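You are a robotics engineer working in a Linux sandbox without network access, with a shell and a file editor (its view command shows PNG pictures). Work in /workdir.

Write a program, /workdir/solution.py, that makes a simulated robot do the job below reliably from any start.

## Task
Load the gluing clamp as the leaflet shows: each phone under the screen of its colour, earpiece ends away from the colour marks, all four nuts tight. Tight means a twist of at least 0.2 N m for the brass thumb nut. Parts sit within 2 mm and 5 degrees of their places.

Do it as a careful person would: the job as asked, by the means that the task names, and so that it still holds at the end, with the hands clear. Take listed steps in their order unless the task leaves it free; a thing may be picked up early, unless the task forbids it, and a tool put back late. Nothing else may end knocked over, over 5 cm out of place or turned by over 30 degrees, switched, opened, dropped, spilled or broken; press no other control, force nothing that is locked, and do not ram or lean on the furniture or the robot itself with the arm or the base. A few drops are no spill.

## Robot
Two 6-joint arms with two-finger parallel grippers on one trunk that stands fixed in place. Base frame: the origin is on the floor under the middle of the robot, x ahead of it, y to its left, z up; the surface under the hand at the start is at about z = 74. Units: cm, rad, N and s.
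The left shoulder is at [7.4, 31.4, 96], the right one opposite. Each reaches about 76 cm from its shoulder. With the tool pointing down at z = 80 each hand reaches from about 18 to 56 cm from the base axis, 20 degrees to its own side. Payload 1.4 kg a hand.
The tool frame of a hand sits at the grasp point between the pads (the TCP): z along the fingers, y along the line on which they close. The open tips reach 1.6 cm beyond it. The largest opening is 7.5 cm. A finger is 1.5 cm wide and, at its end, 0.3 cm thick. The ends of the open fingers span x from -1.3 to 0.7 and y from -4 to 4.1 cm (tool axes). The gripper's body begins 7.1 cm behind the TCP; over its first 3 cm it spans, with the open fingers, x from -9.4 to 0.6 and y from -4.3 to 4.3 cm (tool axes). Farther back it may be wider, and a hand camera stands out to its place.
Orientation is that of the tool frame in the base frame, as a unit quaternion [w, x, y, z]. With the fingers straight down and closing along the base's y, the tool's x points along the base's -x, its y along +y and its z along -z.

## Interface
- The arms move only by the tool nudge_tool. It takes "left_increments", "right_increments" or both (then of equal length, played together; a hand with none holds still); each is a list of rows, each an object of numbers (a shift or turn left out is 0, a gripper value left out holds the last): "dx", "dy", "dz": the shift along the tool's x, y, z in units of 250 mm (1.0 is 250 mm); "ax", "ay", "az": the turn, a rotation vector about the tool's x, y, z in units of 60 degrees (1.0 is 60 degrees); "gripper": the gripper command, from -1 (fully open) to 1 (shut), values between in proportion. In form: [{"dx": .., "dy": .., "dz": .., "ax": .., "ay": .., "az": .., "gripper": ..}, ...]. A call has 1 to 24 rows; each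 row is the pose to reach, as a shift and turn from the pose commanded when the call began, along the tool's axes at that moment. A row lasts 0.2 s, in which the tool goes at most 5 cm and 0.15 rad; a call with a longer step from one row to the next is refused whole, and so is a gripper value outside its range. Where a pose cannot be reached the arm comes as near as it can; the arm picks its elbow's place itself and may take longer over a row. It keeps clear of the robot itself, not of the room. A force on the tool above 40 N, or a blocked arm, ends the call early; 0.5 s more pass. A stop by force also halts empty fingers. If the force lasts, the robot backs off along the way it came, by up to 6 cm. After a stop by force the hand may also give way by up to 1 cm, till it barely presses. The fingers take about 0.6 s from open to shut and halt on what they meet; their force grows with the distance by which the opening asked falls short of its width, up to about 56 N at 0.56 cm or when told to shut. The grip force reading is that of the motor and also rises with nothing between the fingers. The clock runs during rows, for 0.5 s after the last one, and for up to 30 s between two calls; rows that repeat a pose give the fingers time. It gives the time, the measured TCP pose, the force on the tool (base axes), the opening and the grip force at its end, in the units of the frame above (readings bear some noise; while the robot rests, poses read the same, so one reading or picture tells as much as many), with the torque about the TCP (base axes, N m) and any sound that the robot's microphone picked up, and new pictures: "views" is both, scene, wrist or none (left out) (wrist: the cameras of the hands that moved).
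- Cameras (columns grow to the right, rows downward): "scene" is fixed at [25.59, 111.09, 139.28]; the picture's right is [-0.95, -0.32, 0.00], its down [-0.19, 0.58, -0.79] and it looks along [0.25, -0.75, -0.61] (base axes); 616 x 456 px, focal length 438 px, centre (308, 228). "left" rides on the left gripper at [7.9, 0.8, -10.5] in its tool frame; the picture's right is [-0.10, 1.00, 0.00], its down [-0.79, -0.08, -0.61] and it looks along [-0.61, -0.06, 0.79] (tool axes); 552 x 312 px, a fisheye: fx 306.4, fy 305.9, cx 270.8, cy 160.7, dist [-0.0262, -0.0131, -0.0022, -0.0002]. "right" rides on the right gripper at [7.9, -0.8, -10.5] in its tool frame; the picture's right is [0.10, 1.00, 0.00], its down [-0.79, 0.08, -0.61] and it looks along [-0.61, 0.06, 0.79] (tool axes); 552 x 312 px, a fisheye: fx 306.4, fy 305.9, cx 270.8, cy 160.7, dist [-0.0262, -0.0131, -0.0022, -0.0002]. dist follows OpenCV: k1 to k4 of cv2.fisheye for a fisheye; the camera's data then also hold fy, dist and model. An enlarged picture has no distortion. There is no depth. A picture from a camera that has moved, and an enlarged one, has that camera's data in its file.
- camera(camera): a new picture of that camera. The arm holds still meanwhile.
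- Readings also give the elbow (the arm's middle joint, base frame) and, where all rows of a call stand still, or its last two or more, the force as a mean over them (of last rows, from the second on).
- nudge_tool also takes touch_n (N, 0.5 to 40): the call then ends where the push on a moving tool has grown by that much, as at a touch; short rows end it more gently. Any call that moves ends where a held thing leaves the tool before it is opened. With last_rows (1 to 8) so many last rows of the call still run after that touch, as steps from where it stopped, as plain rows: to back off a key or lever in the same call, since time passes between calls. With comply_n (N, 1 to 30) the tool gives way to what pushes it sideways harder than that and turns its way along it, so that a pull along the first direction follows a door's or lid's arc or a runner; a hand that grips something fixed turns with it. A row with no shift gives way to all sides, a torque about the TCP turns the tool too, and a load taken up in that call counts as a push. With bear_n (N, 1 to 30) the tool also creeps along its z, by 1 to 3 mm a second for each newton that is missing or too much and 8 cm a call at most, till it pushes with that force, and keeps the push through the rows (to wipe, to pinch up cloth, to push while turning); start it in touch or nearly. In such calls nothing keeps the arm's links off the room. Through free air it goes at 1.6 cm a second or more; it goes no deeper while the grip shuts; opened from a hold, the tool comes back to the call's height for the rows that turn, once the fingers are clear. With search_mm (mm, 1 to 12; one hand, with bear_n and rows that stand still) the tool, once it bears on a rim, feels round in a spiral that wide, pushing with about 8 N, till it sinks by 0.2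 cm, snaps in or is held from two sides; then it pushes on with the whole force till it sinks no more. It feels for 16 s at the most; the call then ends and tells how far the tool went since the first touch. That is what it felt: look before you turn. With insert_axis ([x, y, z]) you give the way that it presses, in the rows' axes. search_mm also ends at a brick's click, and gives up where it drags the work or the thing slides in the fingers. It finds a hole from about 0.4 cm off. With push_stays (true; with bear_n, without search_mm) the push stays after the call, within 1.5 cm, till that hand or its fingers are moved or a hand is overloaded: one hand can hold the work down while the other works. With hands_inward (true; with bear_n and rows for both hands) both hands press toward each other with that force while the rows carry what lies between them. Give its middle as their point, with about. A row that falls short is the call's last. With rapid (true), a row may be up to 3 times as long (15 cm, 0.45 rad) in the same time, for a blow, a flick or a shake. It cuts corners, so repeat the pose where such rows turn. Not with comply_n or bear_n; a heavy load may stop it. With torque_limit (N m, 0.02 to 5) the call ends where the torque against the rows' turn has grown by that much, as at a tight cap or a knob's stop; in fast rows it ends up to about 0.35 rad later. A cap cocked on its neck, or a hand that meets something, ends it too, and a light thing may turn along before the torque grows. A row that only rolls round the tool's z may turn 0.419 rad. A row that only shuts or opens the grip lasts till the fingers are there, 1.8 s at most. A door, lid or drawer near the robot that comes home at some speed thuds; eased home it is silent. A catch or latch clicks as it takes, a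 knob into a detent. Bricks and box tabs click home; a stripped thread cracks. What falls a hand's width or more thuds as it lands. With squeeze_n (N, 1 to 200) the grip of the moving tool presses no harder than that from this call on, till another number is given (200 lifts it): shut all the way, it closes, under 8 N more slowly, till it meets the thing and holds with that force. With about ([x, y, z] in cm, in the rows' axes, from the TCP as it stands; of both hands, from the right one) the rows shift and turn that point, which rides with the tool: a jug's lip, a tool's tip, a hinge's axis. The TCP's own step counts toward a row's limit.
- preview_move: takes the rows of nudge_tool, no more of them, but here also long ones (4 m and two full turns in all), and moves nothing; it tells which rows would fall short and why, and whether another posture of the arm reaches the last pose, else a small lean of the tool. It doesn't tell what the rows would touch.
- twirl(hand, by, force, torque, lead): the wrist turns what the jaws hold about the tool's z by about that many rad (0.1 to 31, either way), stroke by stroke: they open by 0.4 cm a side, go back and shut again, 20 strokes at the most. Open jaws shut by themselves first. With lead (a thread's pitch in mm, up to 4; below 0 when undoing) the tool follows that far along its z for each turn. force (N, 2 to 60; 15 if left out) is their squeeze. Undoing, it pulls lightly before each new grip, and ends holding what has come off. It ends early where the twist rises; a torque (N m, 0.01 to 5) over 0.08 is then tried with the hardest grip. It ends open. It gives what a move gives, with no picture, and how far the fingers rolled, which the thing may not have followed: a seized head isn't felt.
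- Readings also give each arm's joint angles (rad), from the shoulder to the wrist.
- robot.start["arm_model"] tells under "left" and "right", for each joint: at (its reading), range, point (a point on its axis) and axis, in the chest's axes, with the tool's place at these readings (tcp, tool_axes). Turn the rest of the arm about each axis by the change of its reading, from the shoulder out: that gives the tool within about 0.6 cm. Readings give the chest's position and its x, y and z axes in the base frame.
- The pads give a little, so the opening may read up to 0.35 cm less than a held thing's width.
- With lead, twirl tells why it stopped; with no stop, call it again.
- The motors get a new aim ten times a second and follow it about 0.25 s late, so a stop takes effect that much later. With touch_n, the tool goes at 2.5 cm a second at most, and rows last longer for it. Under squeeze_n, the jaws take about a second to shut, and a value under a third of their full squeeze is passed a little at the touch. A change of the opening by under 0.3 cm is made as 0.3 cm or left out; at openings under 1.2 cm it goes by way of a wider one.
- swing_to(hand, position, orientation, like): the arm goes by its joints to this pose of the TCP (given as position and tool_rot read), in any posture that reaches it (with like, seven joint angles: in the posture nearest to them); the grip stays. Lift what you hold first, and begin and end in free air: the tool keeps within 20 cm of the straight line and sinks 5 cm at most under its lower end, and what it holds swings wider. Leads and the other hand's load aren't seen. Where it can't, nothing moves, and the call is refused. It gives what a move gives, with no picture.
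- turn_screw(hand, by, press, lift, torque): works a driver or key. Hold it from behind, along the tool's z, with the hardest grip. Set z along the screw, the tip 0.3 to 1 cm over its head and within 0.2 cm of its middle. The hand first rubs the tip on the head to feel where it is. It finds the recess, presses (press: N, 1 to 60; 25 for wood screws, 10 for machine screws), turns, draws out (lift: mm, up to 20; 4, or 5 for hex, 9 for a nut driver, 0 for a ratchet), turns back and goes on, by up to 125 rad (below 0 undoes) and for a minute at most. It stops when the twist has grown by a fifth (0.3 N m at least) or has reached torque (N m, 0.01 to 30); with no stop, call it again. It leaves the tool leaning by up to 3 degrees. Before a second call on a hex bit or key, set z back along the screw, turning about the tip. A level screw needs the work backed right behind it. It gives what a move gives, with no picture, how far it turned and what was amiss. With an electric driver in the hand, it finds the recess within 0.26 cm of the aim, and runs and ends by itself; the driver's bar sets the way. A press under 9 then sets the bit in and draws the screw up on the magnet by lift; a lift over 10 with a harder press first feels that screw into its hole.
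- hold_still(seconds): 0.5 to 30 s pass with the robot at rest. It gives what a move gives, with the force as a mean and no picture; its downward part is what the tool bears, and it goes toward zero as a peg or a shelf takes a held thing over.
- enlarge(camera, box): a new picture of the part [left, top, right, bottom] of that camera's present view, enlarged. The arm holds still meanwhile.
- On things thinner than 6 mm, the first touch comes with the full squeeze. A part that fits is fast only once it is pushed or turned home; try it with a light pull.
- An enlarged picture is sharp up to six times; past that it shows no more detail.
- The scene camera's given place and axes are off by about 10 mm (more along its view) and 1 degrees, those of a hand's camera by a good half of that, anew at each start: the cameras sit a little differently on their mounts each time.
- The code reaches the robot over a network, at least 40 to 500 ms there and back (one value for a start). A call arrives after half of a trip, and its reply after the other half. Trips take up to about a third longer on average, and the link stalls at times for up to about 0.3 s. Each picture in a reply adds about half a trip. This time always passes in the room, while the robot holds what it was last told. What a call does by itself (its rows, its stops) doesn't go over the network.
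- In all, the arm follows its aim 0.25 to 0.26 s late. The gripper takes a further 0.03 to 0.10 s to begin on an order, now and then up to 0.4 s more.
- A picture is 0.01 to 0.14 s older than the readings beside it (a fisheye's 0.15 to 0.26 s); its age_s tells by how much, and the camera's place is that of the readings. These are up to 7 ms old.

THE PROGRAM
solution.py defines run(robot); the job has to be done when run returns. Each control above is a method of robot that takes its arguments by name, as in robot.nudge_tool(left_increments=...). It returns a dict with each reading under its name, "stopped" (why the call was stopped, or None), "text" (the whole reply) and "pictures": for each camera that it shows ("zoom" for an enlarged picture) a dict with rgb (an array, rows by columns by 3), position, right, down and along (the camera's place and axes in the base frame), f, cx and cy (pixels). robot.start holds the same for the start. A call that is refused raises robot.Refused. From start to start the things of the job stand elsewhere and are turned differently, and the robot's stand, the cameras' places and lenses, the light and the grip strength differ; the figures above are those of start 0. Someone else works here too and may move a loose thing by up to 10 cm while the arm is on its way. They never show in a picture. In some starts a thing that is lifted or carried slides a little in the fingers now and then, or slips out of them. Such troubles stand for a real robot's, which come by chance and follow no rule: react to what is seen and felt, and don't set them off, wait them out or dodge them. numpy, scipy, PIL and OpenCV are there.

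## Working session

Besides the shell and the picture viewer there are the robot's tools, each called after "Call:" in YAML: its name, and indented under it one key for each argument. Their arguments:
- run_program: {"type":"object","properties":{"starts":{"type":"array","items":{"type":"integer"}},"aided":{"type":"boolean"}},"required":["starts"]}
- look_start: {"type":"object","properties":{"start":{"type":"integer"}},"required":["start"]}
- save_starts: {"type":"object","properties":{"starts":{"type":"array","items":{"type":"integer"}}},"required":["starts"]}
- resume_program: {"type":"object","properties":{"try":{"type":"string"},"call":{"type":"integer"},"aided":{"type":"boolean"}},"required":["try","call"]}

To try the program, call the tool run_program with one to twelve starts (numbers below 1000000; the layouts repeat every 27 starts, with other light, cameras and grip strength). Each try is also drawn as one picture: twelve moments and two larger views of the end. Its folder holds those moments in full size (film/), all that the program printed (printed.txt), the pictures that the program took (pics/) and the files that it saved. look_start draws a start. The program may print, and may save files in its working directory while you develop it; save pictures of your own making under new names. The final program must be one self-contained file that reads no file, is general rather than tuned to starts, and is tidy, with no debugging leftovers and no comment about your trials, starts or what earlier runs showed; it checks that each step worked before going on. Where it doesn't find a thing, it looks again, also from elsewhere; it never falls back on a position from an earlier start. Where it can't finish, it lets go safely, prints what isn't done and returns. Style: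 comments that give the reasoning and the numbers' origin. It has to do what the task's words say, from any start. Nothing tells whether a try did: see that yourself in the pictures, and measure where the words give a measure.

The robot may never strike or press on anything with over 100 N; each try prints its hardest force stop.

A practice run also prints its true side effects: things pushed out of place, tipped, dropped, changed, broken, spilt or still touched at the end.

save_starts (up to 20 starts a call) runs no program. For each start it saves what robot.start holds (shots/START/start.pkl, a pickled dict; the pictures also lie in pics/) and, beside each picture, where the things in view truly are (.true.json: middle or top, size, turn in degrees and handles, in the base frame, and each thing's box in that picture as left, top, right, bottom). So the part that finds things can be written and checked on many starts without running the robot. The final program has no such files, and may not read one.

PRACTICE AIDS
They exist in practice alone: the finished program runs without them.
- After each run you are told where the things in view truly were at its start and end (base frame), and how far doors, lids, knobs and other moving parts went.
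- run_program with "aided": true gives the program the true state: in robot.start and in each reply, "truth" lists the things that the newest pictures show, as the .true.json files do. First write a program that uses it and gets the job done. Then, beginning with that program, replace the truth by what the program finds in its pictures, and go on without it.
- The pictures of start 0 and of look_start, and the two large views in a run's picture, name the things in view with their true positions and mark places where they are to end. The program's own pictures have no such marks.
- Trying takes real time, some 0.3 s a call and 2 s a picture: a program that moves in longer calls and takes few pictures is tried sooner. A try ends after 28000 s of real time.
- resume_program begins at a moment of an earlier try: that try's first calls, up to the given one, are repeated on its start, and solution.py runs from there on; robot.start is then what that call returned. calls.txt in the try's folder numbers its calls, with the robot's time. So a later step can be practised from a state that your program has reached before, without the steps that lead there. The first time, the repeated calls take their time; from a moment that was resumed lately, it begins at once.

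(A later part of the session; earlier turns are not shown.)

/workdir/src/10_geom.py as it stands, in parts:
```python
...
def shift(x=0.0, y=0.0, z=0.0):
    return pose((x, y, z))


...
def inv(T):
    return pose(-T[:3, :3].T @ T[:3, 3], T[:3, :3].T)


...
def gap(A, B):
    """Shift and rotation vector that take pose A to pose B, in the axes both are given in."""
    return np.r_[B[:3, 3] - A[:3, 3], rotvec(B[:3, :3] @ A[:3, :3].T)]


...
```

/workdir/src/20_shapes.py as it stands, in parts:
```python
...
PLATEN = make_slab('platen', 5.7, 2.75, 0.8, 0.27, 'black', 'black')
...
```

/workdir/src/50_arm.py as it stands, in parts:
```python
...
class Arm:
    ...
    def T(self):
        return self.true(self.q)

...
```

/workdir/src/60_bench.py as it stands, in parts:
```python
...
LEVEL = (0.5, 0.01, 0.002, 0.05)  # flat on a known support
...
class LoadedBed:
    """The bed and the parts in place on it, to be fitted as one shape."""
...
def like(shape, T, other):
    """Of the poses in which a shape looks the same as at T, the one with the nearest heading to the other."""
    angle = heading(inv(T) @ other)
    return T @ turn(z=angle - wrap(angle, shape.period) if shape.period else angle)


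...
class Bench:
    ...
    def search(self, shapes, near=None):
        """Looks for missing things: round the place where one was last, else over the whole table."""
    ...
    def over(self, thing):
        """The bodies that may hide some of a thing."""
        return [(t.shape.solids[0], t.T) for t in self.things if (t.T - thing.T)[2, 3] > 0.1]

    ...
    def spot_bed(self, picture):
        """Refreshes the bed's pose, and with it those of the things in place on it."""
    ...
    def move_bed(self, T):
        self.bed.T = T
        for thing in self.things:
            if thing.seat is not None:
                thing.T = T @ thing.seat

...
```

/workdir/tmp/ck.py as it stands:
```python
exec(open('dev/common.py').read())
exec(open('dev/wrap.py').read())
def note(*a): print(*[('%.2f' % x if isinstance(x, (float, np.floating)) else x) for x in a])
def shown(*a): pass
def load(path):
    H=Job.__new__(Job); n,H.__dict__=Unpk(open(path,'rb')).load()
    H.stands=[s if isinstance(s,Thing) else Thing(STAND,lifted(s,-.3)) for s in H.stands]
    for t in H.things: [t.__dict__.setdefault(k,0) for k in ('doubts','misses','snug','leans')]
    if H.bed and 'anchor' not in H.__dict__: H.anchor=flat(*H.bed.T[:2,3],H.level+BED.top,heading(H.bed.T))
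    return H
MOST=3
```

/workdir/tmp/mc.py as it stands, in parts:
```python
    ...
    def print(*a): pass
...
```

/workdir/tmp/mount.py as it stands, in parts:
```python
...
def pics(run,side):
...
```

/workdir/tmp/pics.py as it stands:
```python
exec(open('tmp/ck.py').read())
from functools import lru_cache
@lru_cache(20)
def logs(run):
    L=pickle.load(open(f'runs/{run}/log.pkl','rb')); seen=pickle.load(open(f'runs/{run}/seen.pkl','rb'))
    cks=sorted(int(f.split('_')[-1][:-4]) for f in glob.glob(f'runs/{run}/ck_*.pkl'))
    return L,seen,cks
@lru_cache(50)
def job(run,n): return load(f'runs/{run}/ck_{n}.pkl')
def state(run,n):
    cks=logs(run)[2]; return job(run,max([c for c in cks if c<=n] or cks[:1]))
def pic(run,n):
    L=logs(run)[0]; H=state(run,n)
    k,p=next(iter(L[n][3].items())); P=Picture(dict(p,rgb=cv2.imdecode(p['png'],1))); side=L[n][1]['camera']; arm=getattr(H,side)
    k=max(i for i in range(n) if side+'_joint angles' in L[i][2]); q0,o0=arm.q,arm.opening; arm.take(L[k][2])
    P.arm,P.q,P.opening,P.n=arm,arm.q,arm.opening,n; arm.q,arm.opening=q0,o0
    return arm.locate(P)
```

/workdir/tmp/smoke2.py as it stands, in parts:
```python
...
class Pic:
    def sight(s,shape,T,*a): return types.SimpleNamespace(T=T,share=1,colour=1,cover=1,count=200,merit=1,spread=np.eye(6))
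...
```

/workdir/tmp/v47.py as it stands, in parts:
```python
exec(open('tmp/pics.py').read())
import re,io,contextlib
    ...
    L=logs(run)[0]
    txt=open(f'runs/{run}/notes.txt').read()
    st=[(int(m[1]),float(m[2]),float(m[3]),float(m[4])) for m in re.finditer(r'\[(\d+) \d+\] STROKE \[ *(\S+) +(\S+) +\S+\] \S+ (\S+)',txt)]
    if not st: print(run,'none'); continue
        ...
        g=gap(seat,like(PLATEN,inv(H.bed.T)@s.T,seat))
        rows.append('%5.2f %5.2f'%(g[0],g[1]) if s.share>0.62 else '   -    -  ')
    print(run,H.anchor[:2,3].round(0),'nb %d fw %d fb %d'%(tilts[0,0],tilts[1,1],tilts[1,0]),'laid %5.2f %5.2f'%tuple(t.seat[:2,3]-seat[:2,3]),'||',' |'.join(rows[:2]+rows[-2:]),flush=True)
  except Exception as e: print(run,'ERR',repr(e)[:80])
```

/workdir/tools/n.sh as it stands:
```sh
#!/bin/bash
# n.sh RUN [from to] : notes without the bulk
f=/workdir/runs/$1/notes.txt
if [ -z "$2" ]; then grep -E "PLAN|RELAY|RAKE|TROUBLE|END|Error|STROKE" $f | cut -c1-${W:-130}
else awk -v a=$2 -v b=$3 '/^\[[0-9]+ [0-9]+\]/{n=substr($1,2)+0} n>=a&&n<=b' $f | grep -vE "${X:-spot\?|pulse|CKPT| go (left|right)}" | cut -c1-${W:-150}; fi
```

View /workdir/tmp/a.png

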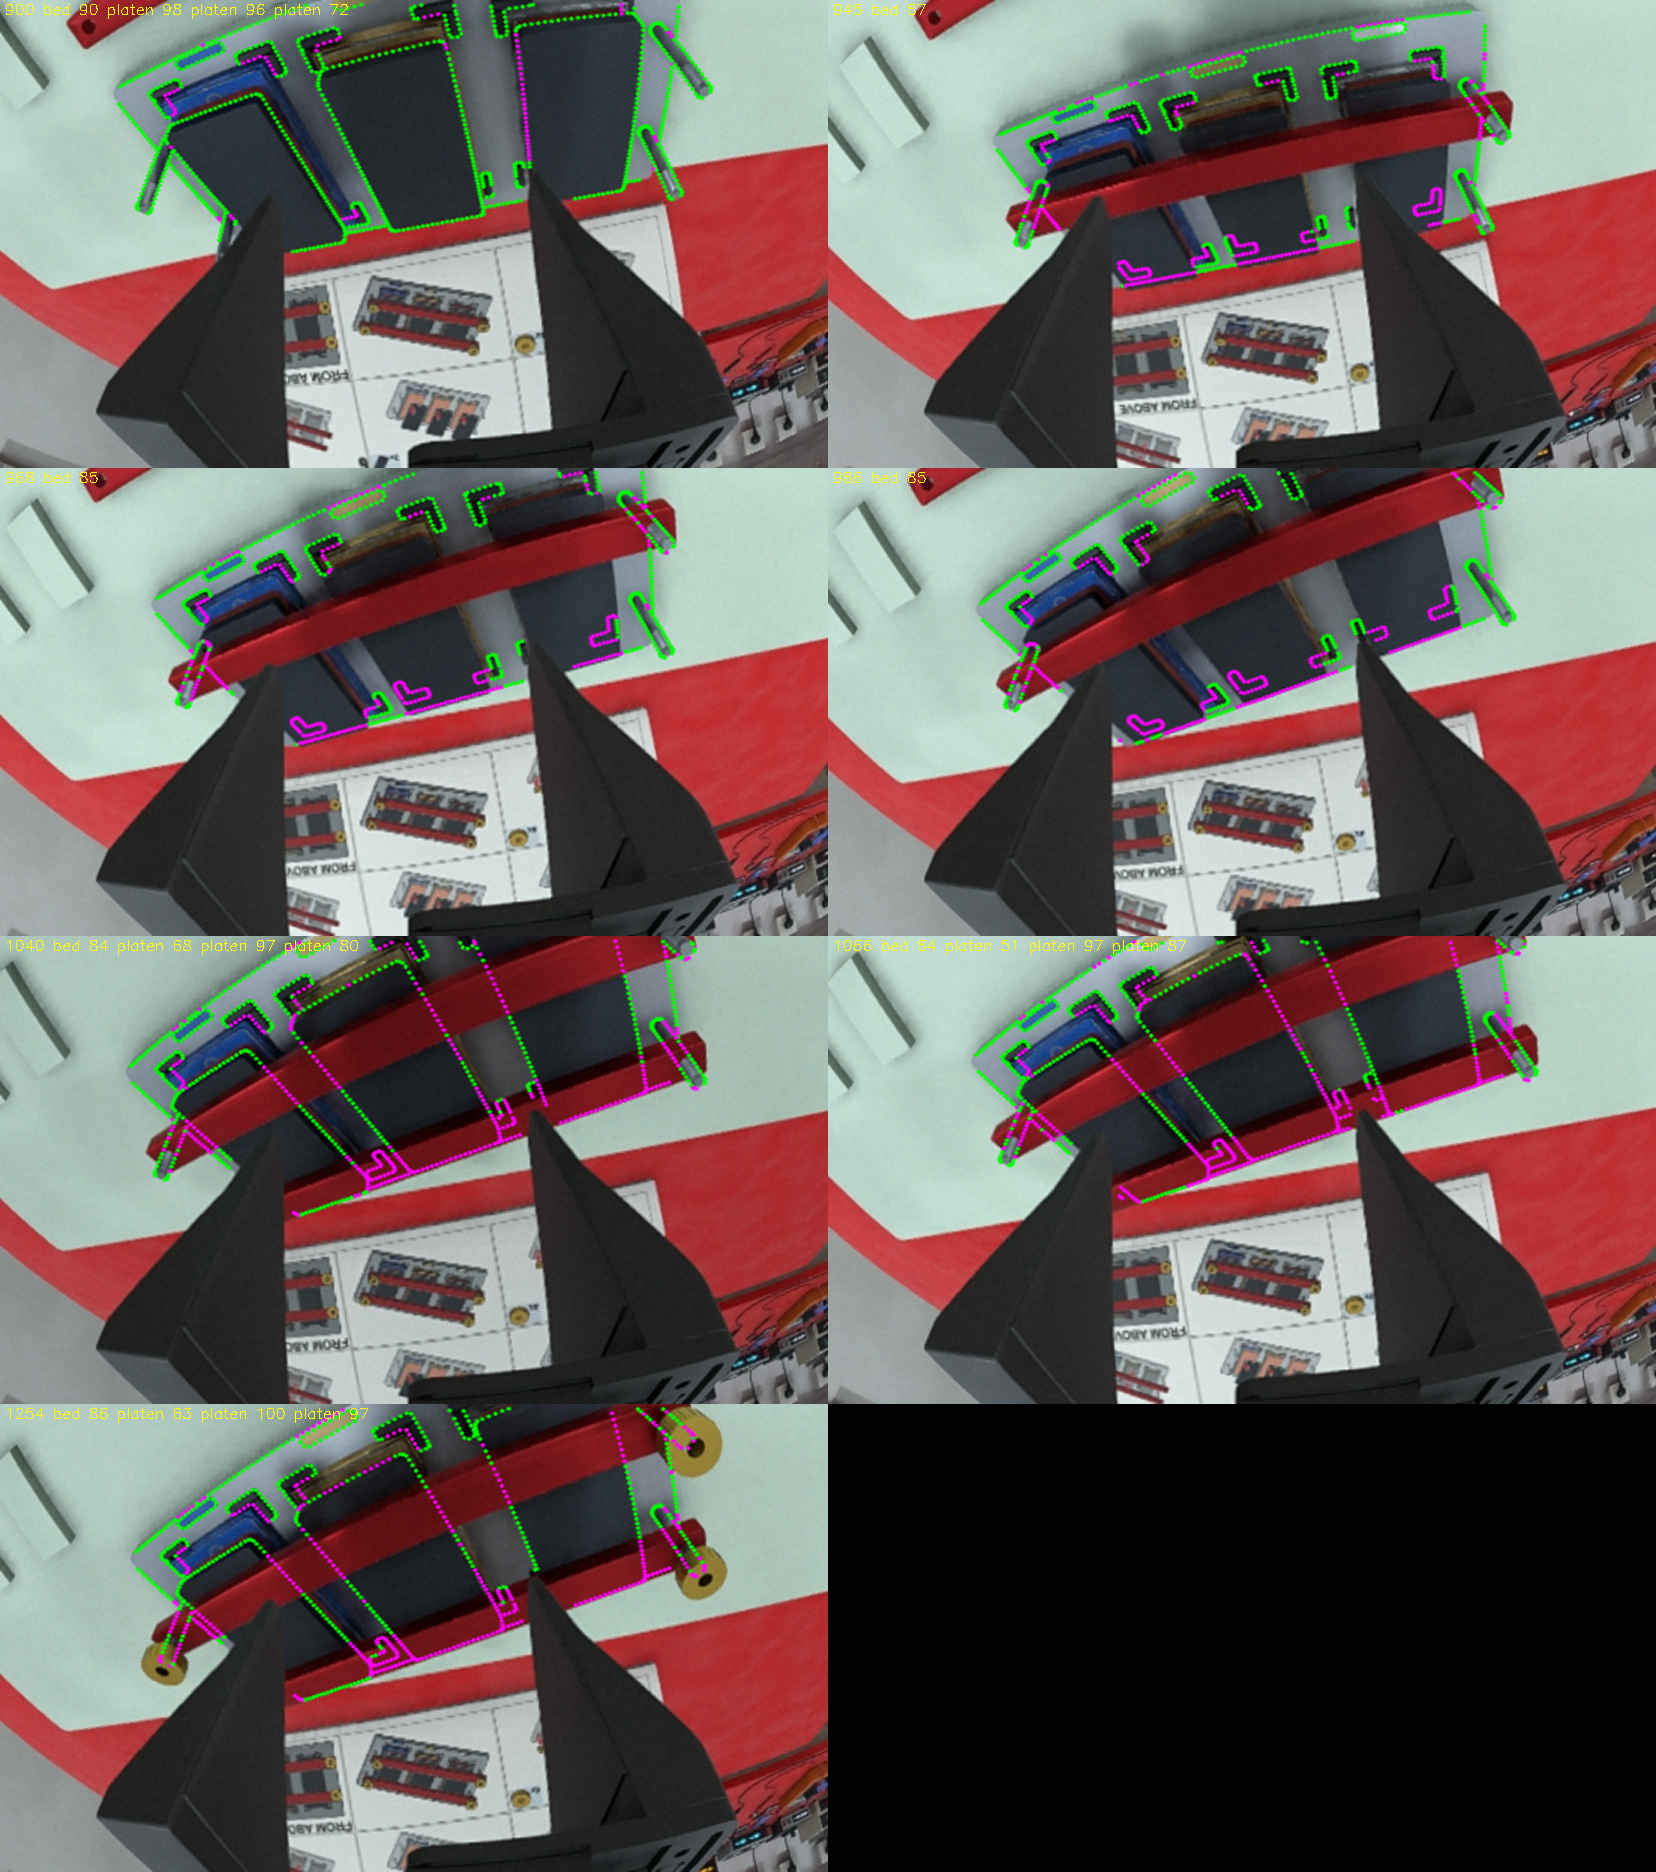

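```bash
cd /workdir && cat > tmp/v48.py <<'E'
exec(open('tmp/pics.py').read())
import re,io,contextlib
for run in sys.argv[1:]:
  try:
    L=logs(run)[0]
    txt=open(f'runs/{run}/notes.txt').read()
    st=[(int(m[1]),float(m[2]),float(m[3]),float(m[4])) for m in re.finditer(r'\[(\d+) \d+\] STROKE \[ *(\S+) +(\S+) +\S+\] \S+ (\S+)',txt)]
    if not st: continue
    tilts={(u>0,v>0):t for _,u,v,t in st}; rows=[]
    for n,u,v,_ in st:
        if u>0 or v<0: continue
        pp=[i for i in range(n+1,min(n+14,len(L))) if L[i][3]]
        if len(pp)<2: continue
        n=pp[0]
        P=pic(run,n); H=state(run,n)
        with contextlib.redirect_stdout(io.StringIO()):
            H.move_bed(H.anchor); ok=H.spot_bed(P)
        sh=LoadedBed(H.things); sh.outlined=sh.outlined[:1]
        b=P.sight(sh,H.bed.T,0.3,(0.5,0.3,0.015,0.03)); H.move_bed(b.T)
        t=max([t for t in H.things if t.shape is PLATEN],key=lambda t:t.seat[1,3])
        seat=shift(0,8.4,2.52)
        s=P.sight(PLATEN,H.bed.T@like(PLATEN,seat,t.seat),0.3,LEVEL,H.over(t))
        g=gap(seat,like(PLATEN,inv(H.bed.T)@s.T,seat))
        rows.append('%5.2f %5.2f'%(g[0],g[1])+(' ' if s.share>0.7 and b.share>0.6 else '?'))
    print(run,H.anchor[:2,3].round(0),'nw %d fw %d'%(tilts[0,1],tilts[1,1]),'laid %5.2f %5.2f'%tuple(t.seat[:2,3]-seat[:2,3]),'||','|'.join(rows[:2]+rows[-3:]),flush=True)
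  except Exception as e: print(run,'ERR',repr(e)[:80])
E
(timeout 500 python3 tmp/v48.py $(ls runs | grep -E '^028|^030') > tmp/o1.txt 2>&1 & timeout 500 python3 tmp/v48.py $(ls runs | grep -E '^029|^031') > tmp/o2.txt 2>&1; wait); cat tmp/o1.txt tmp/o2.txt | sort | sed 's/_start/ /' | cut -c1-150
```

```text
028 0 [50.00 30.00] nw 0 fw 8 laid -0.02  0.02 || -0.02  0.00?|-0.04  0.02?|-0.04  0.03?|-0.05  0.01?|-0.05  0.02?
028 10 [50.00 24.00] nw 0 fw 8 laid  0.02  0.05 ||  0.12  0.01?|-0.11  0.10?|-0.10  0.10?|-0.04  0.10?| 0.06  0.03?
028 11 [51.00 29.00] nw 0 fw 16 laid -0.01  0.04 ||  0.00  0.03?|-0.11  0.02?|-0.11  0.02?|-0.11  0.02?|-0.01  0.03?
028 13 [56.00 25.00] nw 8 fw 29 laid -0.02 -0.00 || -0.07 -0.05?|-0.06 -0.02?|-0.06 -0.01?|-0.05 -0.02?|-0.06 -0.02?
028 2 [56.00 20.00] nw 0 fw 29 laid -0.01 -0.00 || -0.06  0.01?|-0.08  0.01 |-0.07 -0.01 |-0.07 -0.01 |-0.07 -0.01 
028 4 [56.00 21.00] nw 0 fw 29 laid -0.01  0.03 || -0.07 -0.02?|-0.06  0.00 |-0.05 -0.00 |-0.08 -0.02 |-0.09  0.00 
028 6 [57.00 14.00] nw 8 fw 29 laid  0.02 -0.00 ||  0.02 -0.03 | 0.02 -0.02 |-0.00 -0.08?|-0.01 -0.05 | 0.03 -0.04 
028 7 [52.00 19.00] nw 0 fw 8 laid  0.01 -0.01 || -0.02 -0.02?|-0.03 -0.02?|-0.03 -0.02?|-0.03 -0.03?|-0.08 -0.02?
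028 8 [57.00 25.00] nw 8 fw 29 laid -0.01 -0.01 || -0.08 -0.02?|-0.11  0.05?|-0.11  0.03?|-0.11  0.02?|-0.03  0.02?
028 9 [54.00 27.00] nw 8 fw 23 laid -0.10  0.01 || -0.12  0.00?|-0.08  0.01?|-0.14  0.04?|-0.13  0.03?|-0.11  0.01?
029 28 [48.00 13.00] nw 0 fw 8 laid -0.02 -0.03 || -0.06 -0.03 |-0.05 -0.04 |-0.05 -0.06 |-0.06 -0.06 |-0.06 -0.06 
029 29 [56.00 20.00] nw 8 fw 29 laid -0.01  0.04 || -0.12  0.05 |-0.06  0.03?|-0.07  0.01 |-0.07  0.04?| 0.02 -0.06?
029 31 [56.00 21.00] nw 8 fw 29 laid -0.00  0.05 || -0.05  0.05?|-0.08  0.05?|-0.07  0.06?|-0.09  0.06?|-0.08  0.08?
029 33 [57.00 14.00] nw 8 fw 29 laid -0.00  0.04 || -0.01  0.02?|-0.02  0.01?|-0.04  0.03?|-0.00  0.04?| 0.00  0.04?
029 35 [57.00 25.00] nw 8 fw 29 laid -0.02 -0.02 || -0.03 -0.04 |-0.06 -0.02 |-0.07 -0.03 |-0.05 -0.02 |-0.05 -0.01 
029 40 [57.00 25.00] nw 8 fw 29 laid -0.03  0.06 ||  0.01  0.06?|-0.06  0.05?|-0.06  0.03?|-0.05  0.05?|-0.05  0.06?
029 93 [58.00 17.00] nw 0 fw 16 laid  0.08  0.01 ||  0.06 -0.01?| 0.04 -0.01 | 0.04 -0.01 |-0.04 -0.04 |-0.02 -0.03 
030 15 [50.00 11.00] nw 0 fw 8 laid  0.03  0.01 ||  0.01 -0.00?| 0.01 -0.01 | 0.01 -0.01 | 0.02 -0.03 | 0.04  0.06?
030 16 [46.00 21.00] nw 0 fw 0 laid  0.04 -0.04 || -0.03 -0.04?| 0.01 -0.06?| 0.01 -0.06?| 0.02 -0.06?|-0.00 -0.04?
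030 17 [51.00 19.00] nw 0 fw 8 laid -0.04 -0.01 || -0.07 -0.03?|-0.11 -0.02 |-0.09 -0.04 |-0.08 -0.03 |-0.10 -0.02 
030 18 [57.00 30.00] nw 8 fw 34 laid  0.04 -0.02 ||  0.12 -0.01?| 0.03 -0.01?| 0.03 -0.03?| 0.03 -0.02?| 0.01 -0.02?
030 19 [45.00  9.00] nw 0 fw 0 laid  0.03  0.02 || -0.02  0.00 |-0.01  0.00 |-0.02  0.01 |-0.02  0.01?|-0.02  0.01 
030 20 [47.00 24.00] nw 0 fw 0 laid  0.02 -0.05 ||  0.03 -0.05?| 0.02 -0.05?| 0.02 -0.05?| 0.01 -0.05?|-0.00 -0.03?
030 21 [51.00 25.00] nw 0 fw 8 laid  0.00 -0.02 || -0.00 -0.04?|-0.04 -0.04?|-0.01 -0.07?|-0.03 -0.02?|-0.04 -0.04?
030 22 [53.00 20.00] nw 0 fw 16 laid  0.06 -0.06 || -0.00 -0.08?| 0.01 -0.08?| 0.02 -0.08?| 0.01 -0.05?|-0.02 -0.07?
030 23 [53.00 10.00] nw 0 fw 8 laid  0.02 -0.00 || -0.01 -0.01?| 0.05 -0.04 | 0.03 -0.06 |-0.02 -0.05 |-0.10 -0.05 
030 24 [52.00 16.00] nw 0 fw 8 laid -0.05 -0.07 || -0.07 -0.08?|-0.08 -0.08 |-0.09 -0.09 |-0.09 -0.10 |-0.03 -0.11?
030 25 [56.00 11.00] nw 8 fw 29 laid  0.01 -0.00 || -0.02  0.04?|-0.03  0.06?| 0.06  0.05?|-0.02  0.02 |-0.02  0.01?
031 120 [58.00 17.00] nw 0 fw 16 laid -0.04 -0.05 || -0.02 -0.04 |-0.01 -0.06 |-0.01 -0.06 |-0.01 -0.06 |-0.03 -0.05 
031 26 [59.00 22.00] nw 8 fw 29 laid -0.04  0.05 || -0.05  0.03 |-0.15  0.05?|-0.12  0.03?|-0.13  0.03?|-0.11  0.03 
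031 43 [47.00 21.00] nw 0 fw 0 laid  0.01 -0.01 || -0.01 -0.00?|-0.02 -0.01 |-0.04 -0.02?|-0.04 -0.02?|-0.05 -0.03?
031 45 [57.00 30.00] nw 8 fw 29 laid  0.01  0.06 || -0.04  0.04?|-0.03  0.05?|-0.05  0.06?|-0.04  0.06?| 0.06  0.06?
031 46 [45.00  9.00] nw 0 fw 0 laid  0.06  0.04 || -0.02  0.03 | 0.00  0.03 | 0.00  0.04 | 0.00  0.03 | 0.00  0.04 
031 48 [51.00 25.00] nw 0 fw 8 laid -0.05 -0.03 || -0.07 -0.01?|-0.12 -0.01?|-0.08 -0.01?|-0.07 -0.01?|-0.04 -0.00?
031 49 [56.00 19.00] nw 0 fw 16 laid -0.05  0.01 || -0.05 -0.01 |-0.05 -0.01 |-0.05 -0.01 |-0.06 -0.01 |-0.06 -0.03 
031 50 [54.00  9.00] nw 0 fw 16 laid  0.01 -0.06 ||  0.05 -0.07 | 0.05 -0.09 | 0.05 -0.08 |-0.19 -0.08 | 0.04 -0.06 
031 52 [56.00 11.00] nw 8 fw 29 laid  0.09 -0.06 ||  0.05 -0.08 |-0.10 -0.07?|-0.09 -0.08?|-0.07 -0.05?|-0.07 -0.05?
031 59 [48.00 14.00] nw 0 fw 8 laid -0.01  0.07 || -0.13  0.07?|-0.05  0.06 |-0.05  0.07?|-0.04  0.05 | 0.02  0.08 
031 63 [54.00 27.00] nw 8 fw 23 laid -0.05  0.03 || -0.05  0.00?|-0.09  0.01?|-0.09  0.01?|-0.03  0.01?|-0.04  0.06?
```

```bash
cd /workdir && cat > tmp/g1.py <<'E'
import re,glob,numpy as np
rows={}
for f in sorted(glob.glob('runs/031_*/notes.txt')):
    kind=None;b=None
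    for l in open(f):
        m=re.search(r'\] (PLAN|RELAY (?:left|right)) (?:white |gold |blue )?(\w+) \[ *(\S+) +(\S+) +(\S+)\]',l)
        if m: kind=m[2]; z=float(m[5]); side='R' if 'right' in m[1] else 'L'; p=np.array([float(m[3]),float(m[4])]); r=np.hypot(p[0]-6,p[1]-(30 if side=='L' else -30))
        m=re.search(r'\[(\d+) \d+\] before grip (\S+) \[ *(\S+) +(\S+) +(\S+)',l)
        if m: b=np.array(m.groups()[2:],float); n=m[1]; tilt=180-float(m[2])
        m=re.search(r'gripped (\S+) (\S+) \[ *(\S+) +(\S+) +(\S+)',l)
        if m:
            g=np.array(m.groups()[2:],float); rows.setdefault(kind,[]).append((b[2],g[2]-b[2],np.hypot(*(g-b)[:2]),r,tilt,f[14:-10],n,float(m[1])))
for k,v in rows.items():
    a=np.array([x[:3] for x in v]); print(k,len(v),'height',np.percentile(a[:,0],[2,10,50,90,98]).round(2),'rise',np.percentile(a[:,1],[2,10,50,90,98]).round(2),'side',np.percentile(a[:,2],[50,90,98]).round(2))
    for x in v:
        if x[1]>0.2 or x[0]+x[1]>0.3: print('    h %.2f rise %.2f side %.2f r %.0f tilt %.0f %s %s open %.2f'%x)
E
python3 tmp/g1.py; grep -h eased runs/031_*/notes.txt | sed 's/.*eased *\[//; s/\]//' | python3 -c "
import sys,numpy as np
a=np.loadtxt(sys.stdin); print(len(a),np.percentile(a[:,2],[0,2,10,50,90,98,100]),np.percentile(np.hypot(a[:,0],a[:,1]),[50,90,98,100]))"
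```

```text
phone 43 height [-0.22 -0.08 -0.03  0.04  0.14] rise [-0.01  0.02  0.06  0.12  0.22] side [0.06 0.11 0.22]
    h -0.21 rise 0.35 side 0.29 r 51 tilt 0 26 173 open 6.17
screen 56 height [-0.51 -0.4  -0.08  0.06  0.16] rise [0.   0.03 0.08 0.13 0.17] side [0.06 0.11 0.15]
    h -0.03 rise 0.60 side 0.37 r 50 tilt 8 41 497 open 0.00
pad 35 height [-0.08 -0.06  0.02  0.12  0.14] rise [0.04 0.07 0.12 0.17 0.38] side [0.08 0.15 0.32]
    h 0.02 rise 0.65 side 0.41 r 57 tilt 23 120 351 open 5.00
    h 0.08 rise 0.25 side 0.27 r 66 tilt 39 26 576 open 4.97
    h 0.19 rise 0.15 side 0.04 r 51 tilt 8 46 375 open 4.99
platen 58 height [-0.43 -0.22  0.02  0.14  0.16] rise [-0.03  0.03  0.08  0.18  0.37] side [0.09 0.22 0.37]
    h 0.16 rise 0.22 side 0.10 r 54 tilt 16 120 482 open 5.45
    h 0.16 rise 0.15 side 0.11 r 54 tilt 16 45 423 open 5.46
    h 0.14 rise 0.18 side 0.12 r 58 tilt 34 46 436 open 5.46
    h 0.02 rise 0.24 side 0.13 r 54 tilt 16 50 526 open 5.45
    h 0.02 rise 0.52 side 0.37 r 55 tilt 16 50 551 open 5.45
    h -0.05 rise 0.32 side 0.25 r 52 tilt 16 50 644 open 5.45
    h -0.45 rise 0.38 side 0.34 r 54 tilt 16 52 582 open 5.48
bar 22 height [-0.15 -0.14 -0.09  0.16  0.24] rise [0.   0.01 0.06 0.1  0.12] side [0.07 0.11 0.14]
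nut 54 height [-0.09 -0.04  0.08  0.26  0.37] rise [-0.02  0.    0.04  0.11  0.14] side [0.06 0.12 0.22]
    h 0.20 rise 0.11 side 0.10 r 27 tilt 30 48 975 open 2.57
    h 0.39 rise 0.05 side 0.05 r 33 tilt 0 50 921 open 2.51
    h 0.27 rise 0.11 side 0.09 r 42 tilt 23 52 877 open 2.48
    h 0.30 rise 0.11 side 0.07 r 44 tilt 39 52 904 open 2.35
    h 0.37 rise 0.50 side 0.34 r 62 tilt 29 52 976 open 2.46
170 [-0.09   -0.0262  0.      0.04    0.09    0.1462  0.39  ] [0.04242641 0.08006226 0.12206556 0.23021729]
```

```bash
cd /workdir && W=170 tools/n.sh 031_start41 | cut -c1-170; cat dev/wrap.py | head -80
```

```text
[61 180] PLAN white phone [41.52 45.37 74.49] to [0.00 8.40 0.62] hold [-1.40  0.00  1.18] 8.00 roll 0.00
[95 245] PLAN gold phone [40.95 36.49 74.51] to [0.00 0.00 0.62] hold [-1.90  0.00  1.18] 8.00 roll 0.11
[291 572] TROUBLE the gold phone does not land in its place
[305 596] PLAN gold phone [41.14 36.37 74.92] to [0.00 0.00 0.62] hold [-0.15  0.00  1.15] 16.00 roll 0.19
[307 600] PLAN gold phone [38.57 41.56 74.79] to [0.00 0.00 0.62] hold [-0.15  0.00  1.15] 16.00 roll 0.19
[341 652] PLAN blue phone [43.96 57.21 74.74] to [ 0.00 -8.40  0.62] hold [-0.37  0.00  1.10] 23.00 roll 0.07
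[384 718] PLAN white screen [41.50 -5.47 75.17] to [0.00 8.40 0.92] hold [-1.40  0.00  1.50] 8.00 roll 0.10
[429 781] PLAN blue screen [ 41.60 -14.39  75.22] to [ 0.00 -8.40  0.92] hold [-0.18  0.00  1.28] 34.00 roll 0.10
[466 839] RELAY right gold screen [ 41.67 -23.57  75.06] to [41.40 -5.67 75.22] 0.15 hold [-1.15  0.00  1.50] 0.00
[486 875] PLAN gold screen [41.47 -5.65 75.24] to [0.00 0.00 0.92] hold [-1.90  0.00  1.50] 8.00 roll 0.10
[499 906] TROUBLE the fingers missed the gold screen
[503 913] PLAN gold screen [41.73 -5.92 75.21] to [0.00 0.00 0.92] hold [-0.15  0.00  1.47] 16.00 roll 0.10
[511 934] TROUBLE the gold screen was not where it had been seen
[516 947] PLAN gold screen [41.77 -9.39 74.84] to [0.00 0.00 0.92] hold [-1.54  0.00  1.35] 29.00 roll 0.10
[527 965] TROUBLE the fingers did not get down beside the gold screen
[531 974] RELAY right gold screen [41.54 -9.32 74.68] to [41.40 -5.67 75.22] -29.85 hold [-0.65  0.00  1.50] 0.00
[547 1005] TROUBLE the right arm stopped: stopped in row 3 (right hand): the held thing left the tool; the commanded pose is now the measured one
[557 1026] PLAN gold screen [41.69 -8.79 74.91] to [0.00 0.00 0.92] hold [-0.18  0.00  1.28] 34.00 roll 0.10
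[577 1059] TROUBLE the fingers did not get down beside the gold screen
[581 1068] RELAY right gold screen [41.57 -8.92 74.65] to [41.40 -5.67 75.22] -29.85 hold [-2.90  0.00  1.50] 8.00
[599 1098] TROUBLE the fingers did not get down beside the gold screen
[604 1111] PLAN gold screen [41.36 -8.75 74.82] to [0.00 0.00 0.92] hold [-3.54  0.00  1.35] 29.00 roll 0.10
[622 1143] TROUBLE the fingers did not get down beside the gold screen
[626 1153] RELAY right gold screen [41.66 -8.94 74.90] to [41.40 -5.67 75.22] -29.85 hold [0.85 0.00 1.50] 0.00
[643 1183] TROUBLE the right arm stopped: stopped in row 4 (right hand): the held thing left the tool; the commanded pose is now the measured one
[653 1204] RELAY right gold screen [41.71 -8.50 74.93] to [41.40 -5.67 75.22] -29.85 hold [0.35 0.00 1.47] 16.00
[669 1232] TROUBLE the right arm stopped: stopped in row 4 (right hand): the held thing left the tool; the commanded pose is now the measured one
[679 1253] PLAN gold screen [41.67 -8.43 74.93] to [0.00 0.00 0.92] hold [1.82 0.00 1.28] 34.00 roll 0.10
[687 1276] TROUBLE the left arm stopped: ["row 1 (row 1: the arm can't take that pose from this posture; short by 2.0 cm and 0.105 rad)"]
[692 1285] PLAN gold screen [41.50 -8.87 74.91] to [0.00 0.00 0.92] hold [-4.87  0.00  1.42] 23.00 roll 0.10
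[709 1325] TROUBLE the fingers did not get down beside the gold screen
[713 1337] END real 2434 cpu 185


# ---- dev wrapper
import pickle, time, base64, zlib, sys, traceback, io
np.set_printoptions(suppress=True, precision=2, linewidth=220, floatmode='fixed')
LOG = None
NOTES = sys.stdout
RESUME = globals().get('RESUME')
STOP = None; MOST = 10
def note(*a):
    print('[%d %.0f]' % (LOG.n, LOG.t) if LOG else '', *[('%.2f' % x if isinstance(x, (float, np.floating)) else x) for x in a], file=NOTES, flush=True)
class Log:
    def __init__(s, robot):
        s.r = robot; s.L = []; s.start = robot.start; s.Refused = robot.Refused; s.n = 0; s.t = 0; s.seen = []; s.base = 0
        s.add('start', {}, robot.start, 0)
    def add(s, n, k, r, dt):
        pics = {c: dict({a: b for a, b in p.items() if a != 'rgb'}, png=cv2.imencode('.jpg', np.asarray(p['rgb']), [1, 97, cv2.IMWRITE_JPEG_SAMPLING_FACTOR, 0x111111])[1]) for c, p in (r.get('pictures') or {}).items()}
        s.L.append((n, k, dict({a: b for a, b in r.items() if a not in ('pictures', 'text')}, real=dt), pics)); s.t = r.get('time_s', s.t)
    def __getattr__(s, n):
        if n.startswith('__'): raise AttributeError(n)
        f = getattr(s.r, n)
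        def g(**k):
            t = time.time()
            try: r = f(**k)
            except s.Refused as e:
                note('REFUSED', n, e); s.n += 1; s.add(n, k, {}, 0); raise
            s.n += 1; s.add(n, k, r, time.time() - t); return r
        return g
    def save(s): pickle.dump(s.L, open('log.pkl', 'wb')); pickle.dump(s.seen, open('seen.pkl', 'wb'))
def shown(p, shape, seen): LOG.seen.append((p.n, shape.name, inv(p.T) @ seen.T, seen.share, inv(p.hand[0][1]) @ p.T, p.opening))
def all_shapes(): return {s.name: s for s in globals().values() if isinstance(s, Shape)} | {s.name: s for s in COUNT}
class Pk(pickle.Pickler):
    def persistent_id(s, o):
        if isinstance(o, Shape): return ('shape', o.name)
        if isinstance(o, Log): return ('log', 0)
        if isinstance(o, type) and globals().get(o.__name__) is o and not o.__module__.startswith(('scipy', 'numpy')): return ('class', o.__name__)
        if isinstance(o, dict) and 'pictures' in o: return ('dict', {k: v for k, v in o.items() if k != 'pictures'})
class Unpk(pickle.Unpickler):
    def persistent_load(s, p): return all_shapes()[p[1]] if p[0] == 'shape' else LOG if p[0] == 'log' else globals()[p[1]] if p[0] == 'class' else p[1]
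def ckpt(H, label=''):
    n = LOG.base + LOG.n
    with open('ck_%d.pkl' % n, 'wb') as f: Pk(f).dump((n, H.__dict__))
    note('CKPT', n, label)
def restore(cls):
    H = cls.__new__(cls); LOG.base, H.__dict__ = Unpk(io.BytesIO(zlib.decompress(base64.b64decode(RESUME)))).load(); return H
real_run = globals().get('run')
def run(robot):
    global LOG, NOTES
    NOTES = open('notes.txt', 'w')
    LOG = Log(robot); t = time.time(); c = time.process_time()
    try: (globals().get('experiment') or real_run)(LOG)
    except Exception as e: traceback.print_exc(file=NOTES); print('CRASH', repr(e))
    finally:
        note('END real %.0f cpu %.0f' % (time.time() - t, time.process_time() - c)); LOG.save()
```

```bash
cd /workdir && X='spot\?|pulse|CKPT| go |  bed|INSPECT' W=170 tools/n.sh 031_start41 503 625 | cut -c1-170; python3 tools/ov.py 031_start41 3 0.8 518 520:527 536:547 
```

```text
[503 913] direct cost 0.87
[503 913] PLAN gold screen [41.73 -5.92 75.21] to [0.00 0.00 0.92] hold [-0.15  0.00  1.47] 16.00 roll 0.10
[509 930]   spot gold screen 0.96 0.94 0.64 179 [-0.28 -3.22 -0.73  0.13 -0.02 -0.02]
[511 934]   spot gold screen 0.99 0.84 0.84 216 [ 0.32 -0.26  0.34  0.07  0.01 -0.01]
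[511 934] TROUBLE the gold screen was not where it had been seen
[516 947] direct cost 3.35
[516 947] PLAN gold screen [41.77 -9.39 74.84] to [0.00 0.00 0.92] hold [-1.54  0.00  1.35] 29.00 roll 0.10
[518 954]   spot gold screen 0.96 0.91 1.00 224 [-0.34 -0.15  0.07 -0.01  0.02  0.00]
[518 954] room -0.04 -0.03 6.40
[519 958] hop [-0.20 -0.05  0.27 -0.30  0.18 -0.43] [ 0.19  0.18 -0.05] [-0.07 -0.14 -0.47  0.12 -0.10  0.06] [0.41 1.45 0.95 0.92 0.72 0.82]
[520 958]   spot gold screen 0.97 0.91 1.00 291 [ 0.24  0.23 -0.05 -0.00 -0.00  0.00]
[522 962] lower 1.37 3.72 [-0.14 -0.02 -0.50  0.01  0.01 -0.00] [-3.9, 5.6, 4.2]
[523 962]   spot gold screen 0.97 0.91 1.00 292 [-0.12 -0.07 -0.06  0.00  0.00 -0.00]
[525 964]   spot gold screen 0.98 0.90 1.00 297 [ 0.03  0.03 -0.06  0.00 -0.00  0.00]
[527 965]   spot gold screen 0.97 0.91 1.00 293 [-0.04  0.02 -0.06  0.00  0.00 -0.00]
[527 965] before grip 151.00 [ 0.32 -0.47  1.10 -0.01 -0.01 -0.01]
[527 965] TROUBLE the fingers did not get down beside the gold screen
[531 974] direct cost 4.57
[531 974] RELAY right gold screen [41.54 -9.32 74.68] to [41.40 -5.67 75.22] -29.85 hold [-0.65  0.00  1.50] 0.00
[534 990]   spot gold screen 1.00 0.93 0.99 233 [-0.18  0.34  0.06  0.01 -0.01  0.00]
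[534 990] room -0.06 -0.10 6.40
[535 994] hop [-0.03 -0.05  0.58 -0.49 -0.03 -0.07] [-0.14 -0.05 -0.18] [ 0.02 -0.30 -0.55  0.27 -0.03 -0.04] [0.41 1.60 0.93 0.71 0.71 0.86]
[536 994]   spot gold screen 0.95 0.90 0.94 294 [-0.05 -0.04  0.03 -0.00 -0.00 -0.00]
[537 996] lower 0.97 3.34 [-0.42 -0.18 -0.88 -0.01  0.02  0.00] [-2.6, -1.4, 1.7]
[538 996]   spot gold screen 0.98 0.90 0.99 346 [-0.01 -0.02  0.02  0.00  0.00  0.00]
[540 998]   spot gold screen 0.97 0.90 0.99 346 [ 0.01 -0.02 -0.00 -0.00 -0.00 -0.00]
[542 999]   spot gold screen 0.96 0.90 0.99 343 [ 0.01 -0.04  0.00  0.00  0.00 -0.00]
[544 1001]   spot gold screen 0.97 0.89 0.99 345 [-0.03  0.04 -0.01 -0.00 -0.00  0.00]
[544 1001] before grip 180.00 [ 0.09  0.15  0.16  0.00 -0.00  0.00]
[546 1004] gripped 5.46 13.40 [ 0.20  0.12  0.25  0.00 -0.01 -0.00]
[547 1005] TROUBLE the right arm stopped: stopped in row 3 (right hand): the held thing left the tool; the commanded pose is now the measured one
[552 1012]   spot gold screen 0.97 0.96 1.00 227 [ 0.21  0.29  0.40  0.19 -0.00  0.04]
[554 1016]   spot gold screen 0.99 0.87 0.90 220 [ 0.19 -0.01  0.19  0.03 -0.01 -0.00]
[557 1026] direct cost 3.80
[557 1026] PLAN gold screen [41.69 -8.79 74.91] to [0.00 0.00 0.92] hold [-0.18  0.00  1.28] 34.00 roll 0.10
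[559 1034]   spot gold screen 0.95 0.94 1.00 223 [-0.18 -0.37  0.03 -0.01  0.01 -0.01]
[560 1038] hop [-0.27  1.22 -1.91  1.00 -0.49 -0.12] [ 0.18 -0.04 -0.29] [ 0.02 -0.94  0.08 -0.35  0.18 -0.07] [0.39 1.25 1.11 1.11 0.66 0.86]
[561 1038]   spot gold screen 0.97 0.92 0.99 317 [ 0.20  0.27 -0.05 -0.00 -0.00  0.00]
[564 1044] hop [-0.15  0.61 -0.47 -0.29 -0.46  0.29] [ 0.10 -0.14 -0.37] [ 0.10 -1.20  0.31 -0.21  0.41 -0.22] [0.37 1.17 1.17 1.07 0.60 0.89]
[568 1051] hop [-0.11  0.44 -0.74  0.29 -0.24  0.31] [ 0.10 -0.09 -0.09] [ 0.16 -1.20  0.50 -0.36  0.53 -0.38] [0.36 1.12 1.26 1.11 0.57 0.93]
[570 1055] lower 1.28 3.19 [ 0.15 -0.25 -0.47 -0.00 -0.00  0.00] [-0.5, -1.2, 4.7]
[571 1055]   spot gold screen 0.98 0.91 0.99 321 [-0.05 -0.01 -0.03  0.00  0.00  0.00]
[573 1056]   spot gold screen 0.98 0.92 0.99 320 [-0.02 -0.00 -0.07  0.00  0.00 -0.00]
[575 1058]   spot gold screen 0.98 0.92 0.98 320 [-0.04 -0.02 -0.07  0.00  0.00 -0.00]
[577 1059]   spot gold screen 0.98 0.92 0.98 319 [-0.02  0.01 -0.07  0.00  0.00 -0.00]
[577 1059] before grip 146.00 [ 0.65 -0.89  1.04 -0.02 -0.02  0.00]
[577 1059] TROUBLE the fingers did not get down beside the gold screen
[581 1068] direct cost 5.01
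[581 1068] RELAY right gold screen [41.57 -8.92 74.65] to [41.40 -5.67 75.22] -29.85 hold [-2.90  0.00  1.50] 8.00
[584 1081]   spot gold screen 0.95 0.95 1.00 223 [-0.18  0.30  0.18  0.01 -0.00 -0.00]
[584 1081] room -0.11 -0.07 7.00
[585 1084] hop [ 0.14  0.30 -0.62  0.31  0.05  0.06] [0.23 0.02 0.03] [-0.01 -0.46 -0.13 -0.07 -0.08 -0.08] [0.40 1.56 0.98 0.71 0.72 0.86]
[586 1084]   spot gold screen 0.91 0.96 0.99 290 [-0.05 -0.04 -0.01 -0.00 -0.00 -0.00]
[592 1093] lower 1.37 3.92 [-0.57 -0.22 -1.19 -0.01  0.03  0.00] [0.3, 0.1, 3.7]
[593 1093]   spot gold screen 0.98 0.95 1.00 314 [ 0.02 -0.07  0.05 -0.00  0.00  0.00]
[595 1095]   spot gold screen 0.94 0.95 1.00 304 [ 0.01 -0.02 -0.01  0.00  0.00 -0.00]
[597 1096]   spot gold screen 0.95 0.94 1.00 305 [ 0.01 -0.03 -0.01 -0.00  0.00 -0.00]
[599 1098]   spot gold screen 0.93 0.95 1.00 300 [-0.03  0.03 -0.02 -0.00  0.00  0.00]
[599 1098] before grip 172.00 [-0.00  0.21  0.28  0.01  0.02  0.00]
[599 1098] TROUBLE the fingers did not get down beside the gold screen
[604 1111] direct cost 4.01
[604 1111] PLAN gold screen [41.36 -8.75 74.82] to [0.00 0.00 0.92] hold [-3.54  0.00  1.35] 29.00 roll 0.10
[606 1120]   spot gold screen 0.89 0.93 1.00 209 [ 0.15 -0.46  0.11 -0.01  0.00 -0.01]
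[606 1120] room 0.03 -0.18 6.40
[607 1124] hop [-0.15  0.24 -0.41  0.34 -0.19 -0.30] [ 0.06  0.08 -0.04] [ 0.04 -1.20  0.50 -0.31  0.58 -0.31] [0.41 1.10 1.29 1.12 0.56 0.91]
[608 1124]   spot gold screen 0.98 0.92 0.99 266 [ 0.19  0.28  0.02  0.00 -0.00  0.00]
[611 1130] hop [-0.13 -0.01  0.18 -0.38 -0.04  0.16] [ 0.12  0.00 -0.07] [ 0.10 -1.19  0.41 -0.12  0.59 -0.38] [0.39 1.10 1.27 1.07 0.55 0.93]
[614 1136] hop [ 0.03  0.11 -0.20  0.41  0.08  0.07] [-0.06  0.07 -0.00] [ 0.09 -1.20  0.50 -0.32  0.56 -0.42] [0.40 1.08 1.29 1.12 0.56 0.94]
[615 1138] lower 1.13 2.98 [-0.16  0.20 -1.05  0.02  0.01 -0.00] [-3.5, 3.7, 2.7]
[616 1138]   spot gold screen 0.96 0.89 0.99 266 [-0.01  0.02 -0.01  0.00  0.00  0.00]
[618 1140]   spot gold screen 0.97 0.90 0.99 268 [-0.02 -0.02 -0.02  0.00 -0.00 -0.00]
[620 1141]   spot gold screen 0.97 0.90 0.99 267 [-0.00 -0.01 -0.01 -0.00  0.00 -0.00]
[622 1143]   spot gold screen 0.97 0.90 0.99 268 [-0.00  0.00 -0.01 -0.00  0.00 -0.00]
[622 1143] before grip 151.00 [ 0.08 -0.17  0.25 -0.00 -0.00 -0.00]
[622 1143] TROUBLE the fingers did not get down beside the gold screen
```

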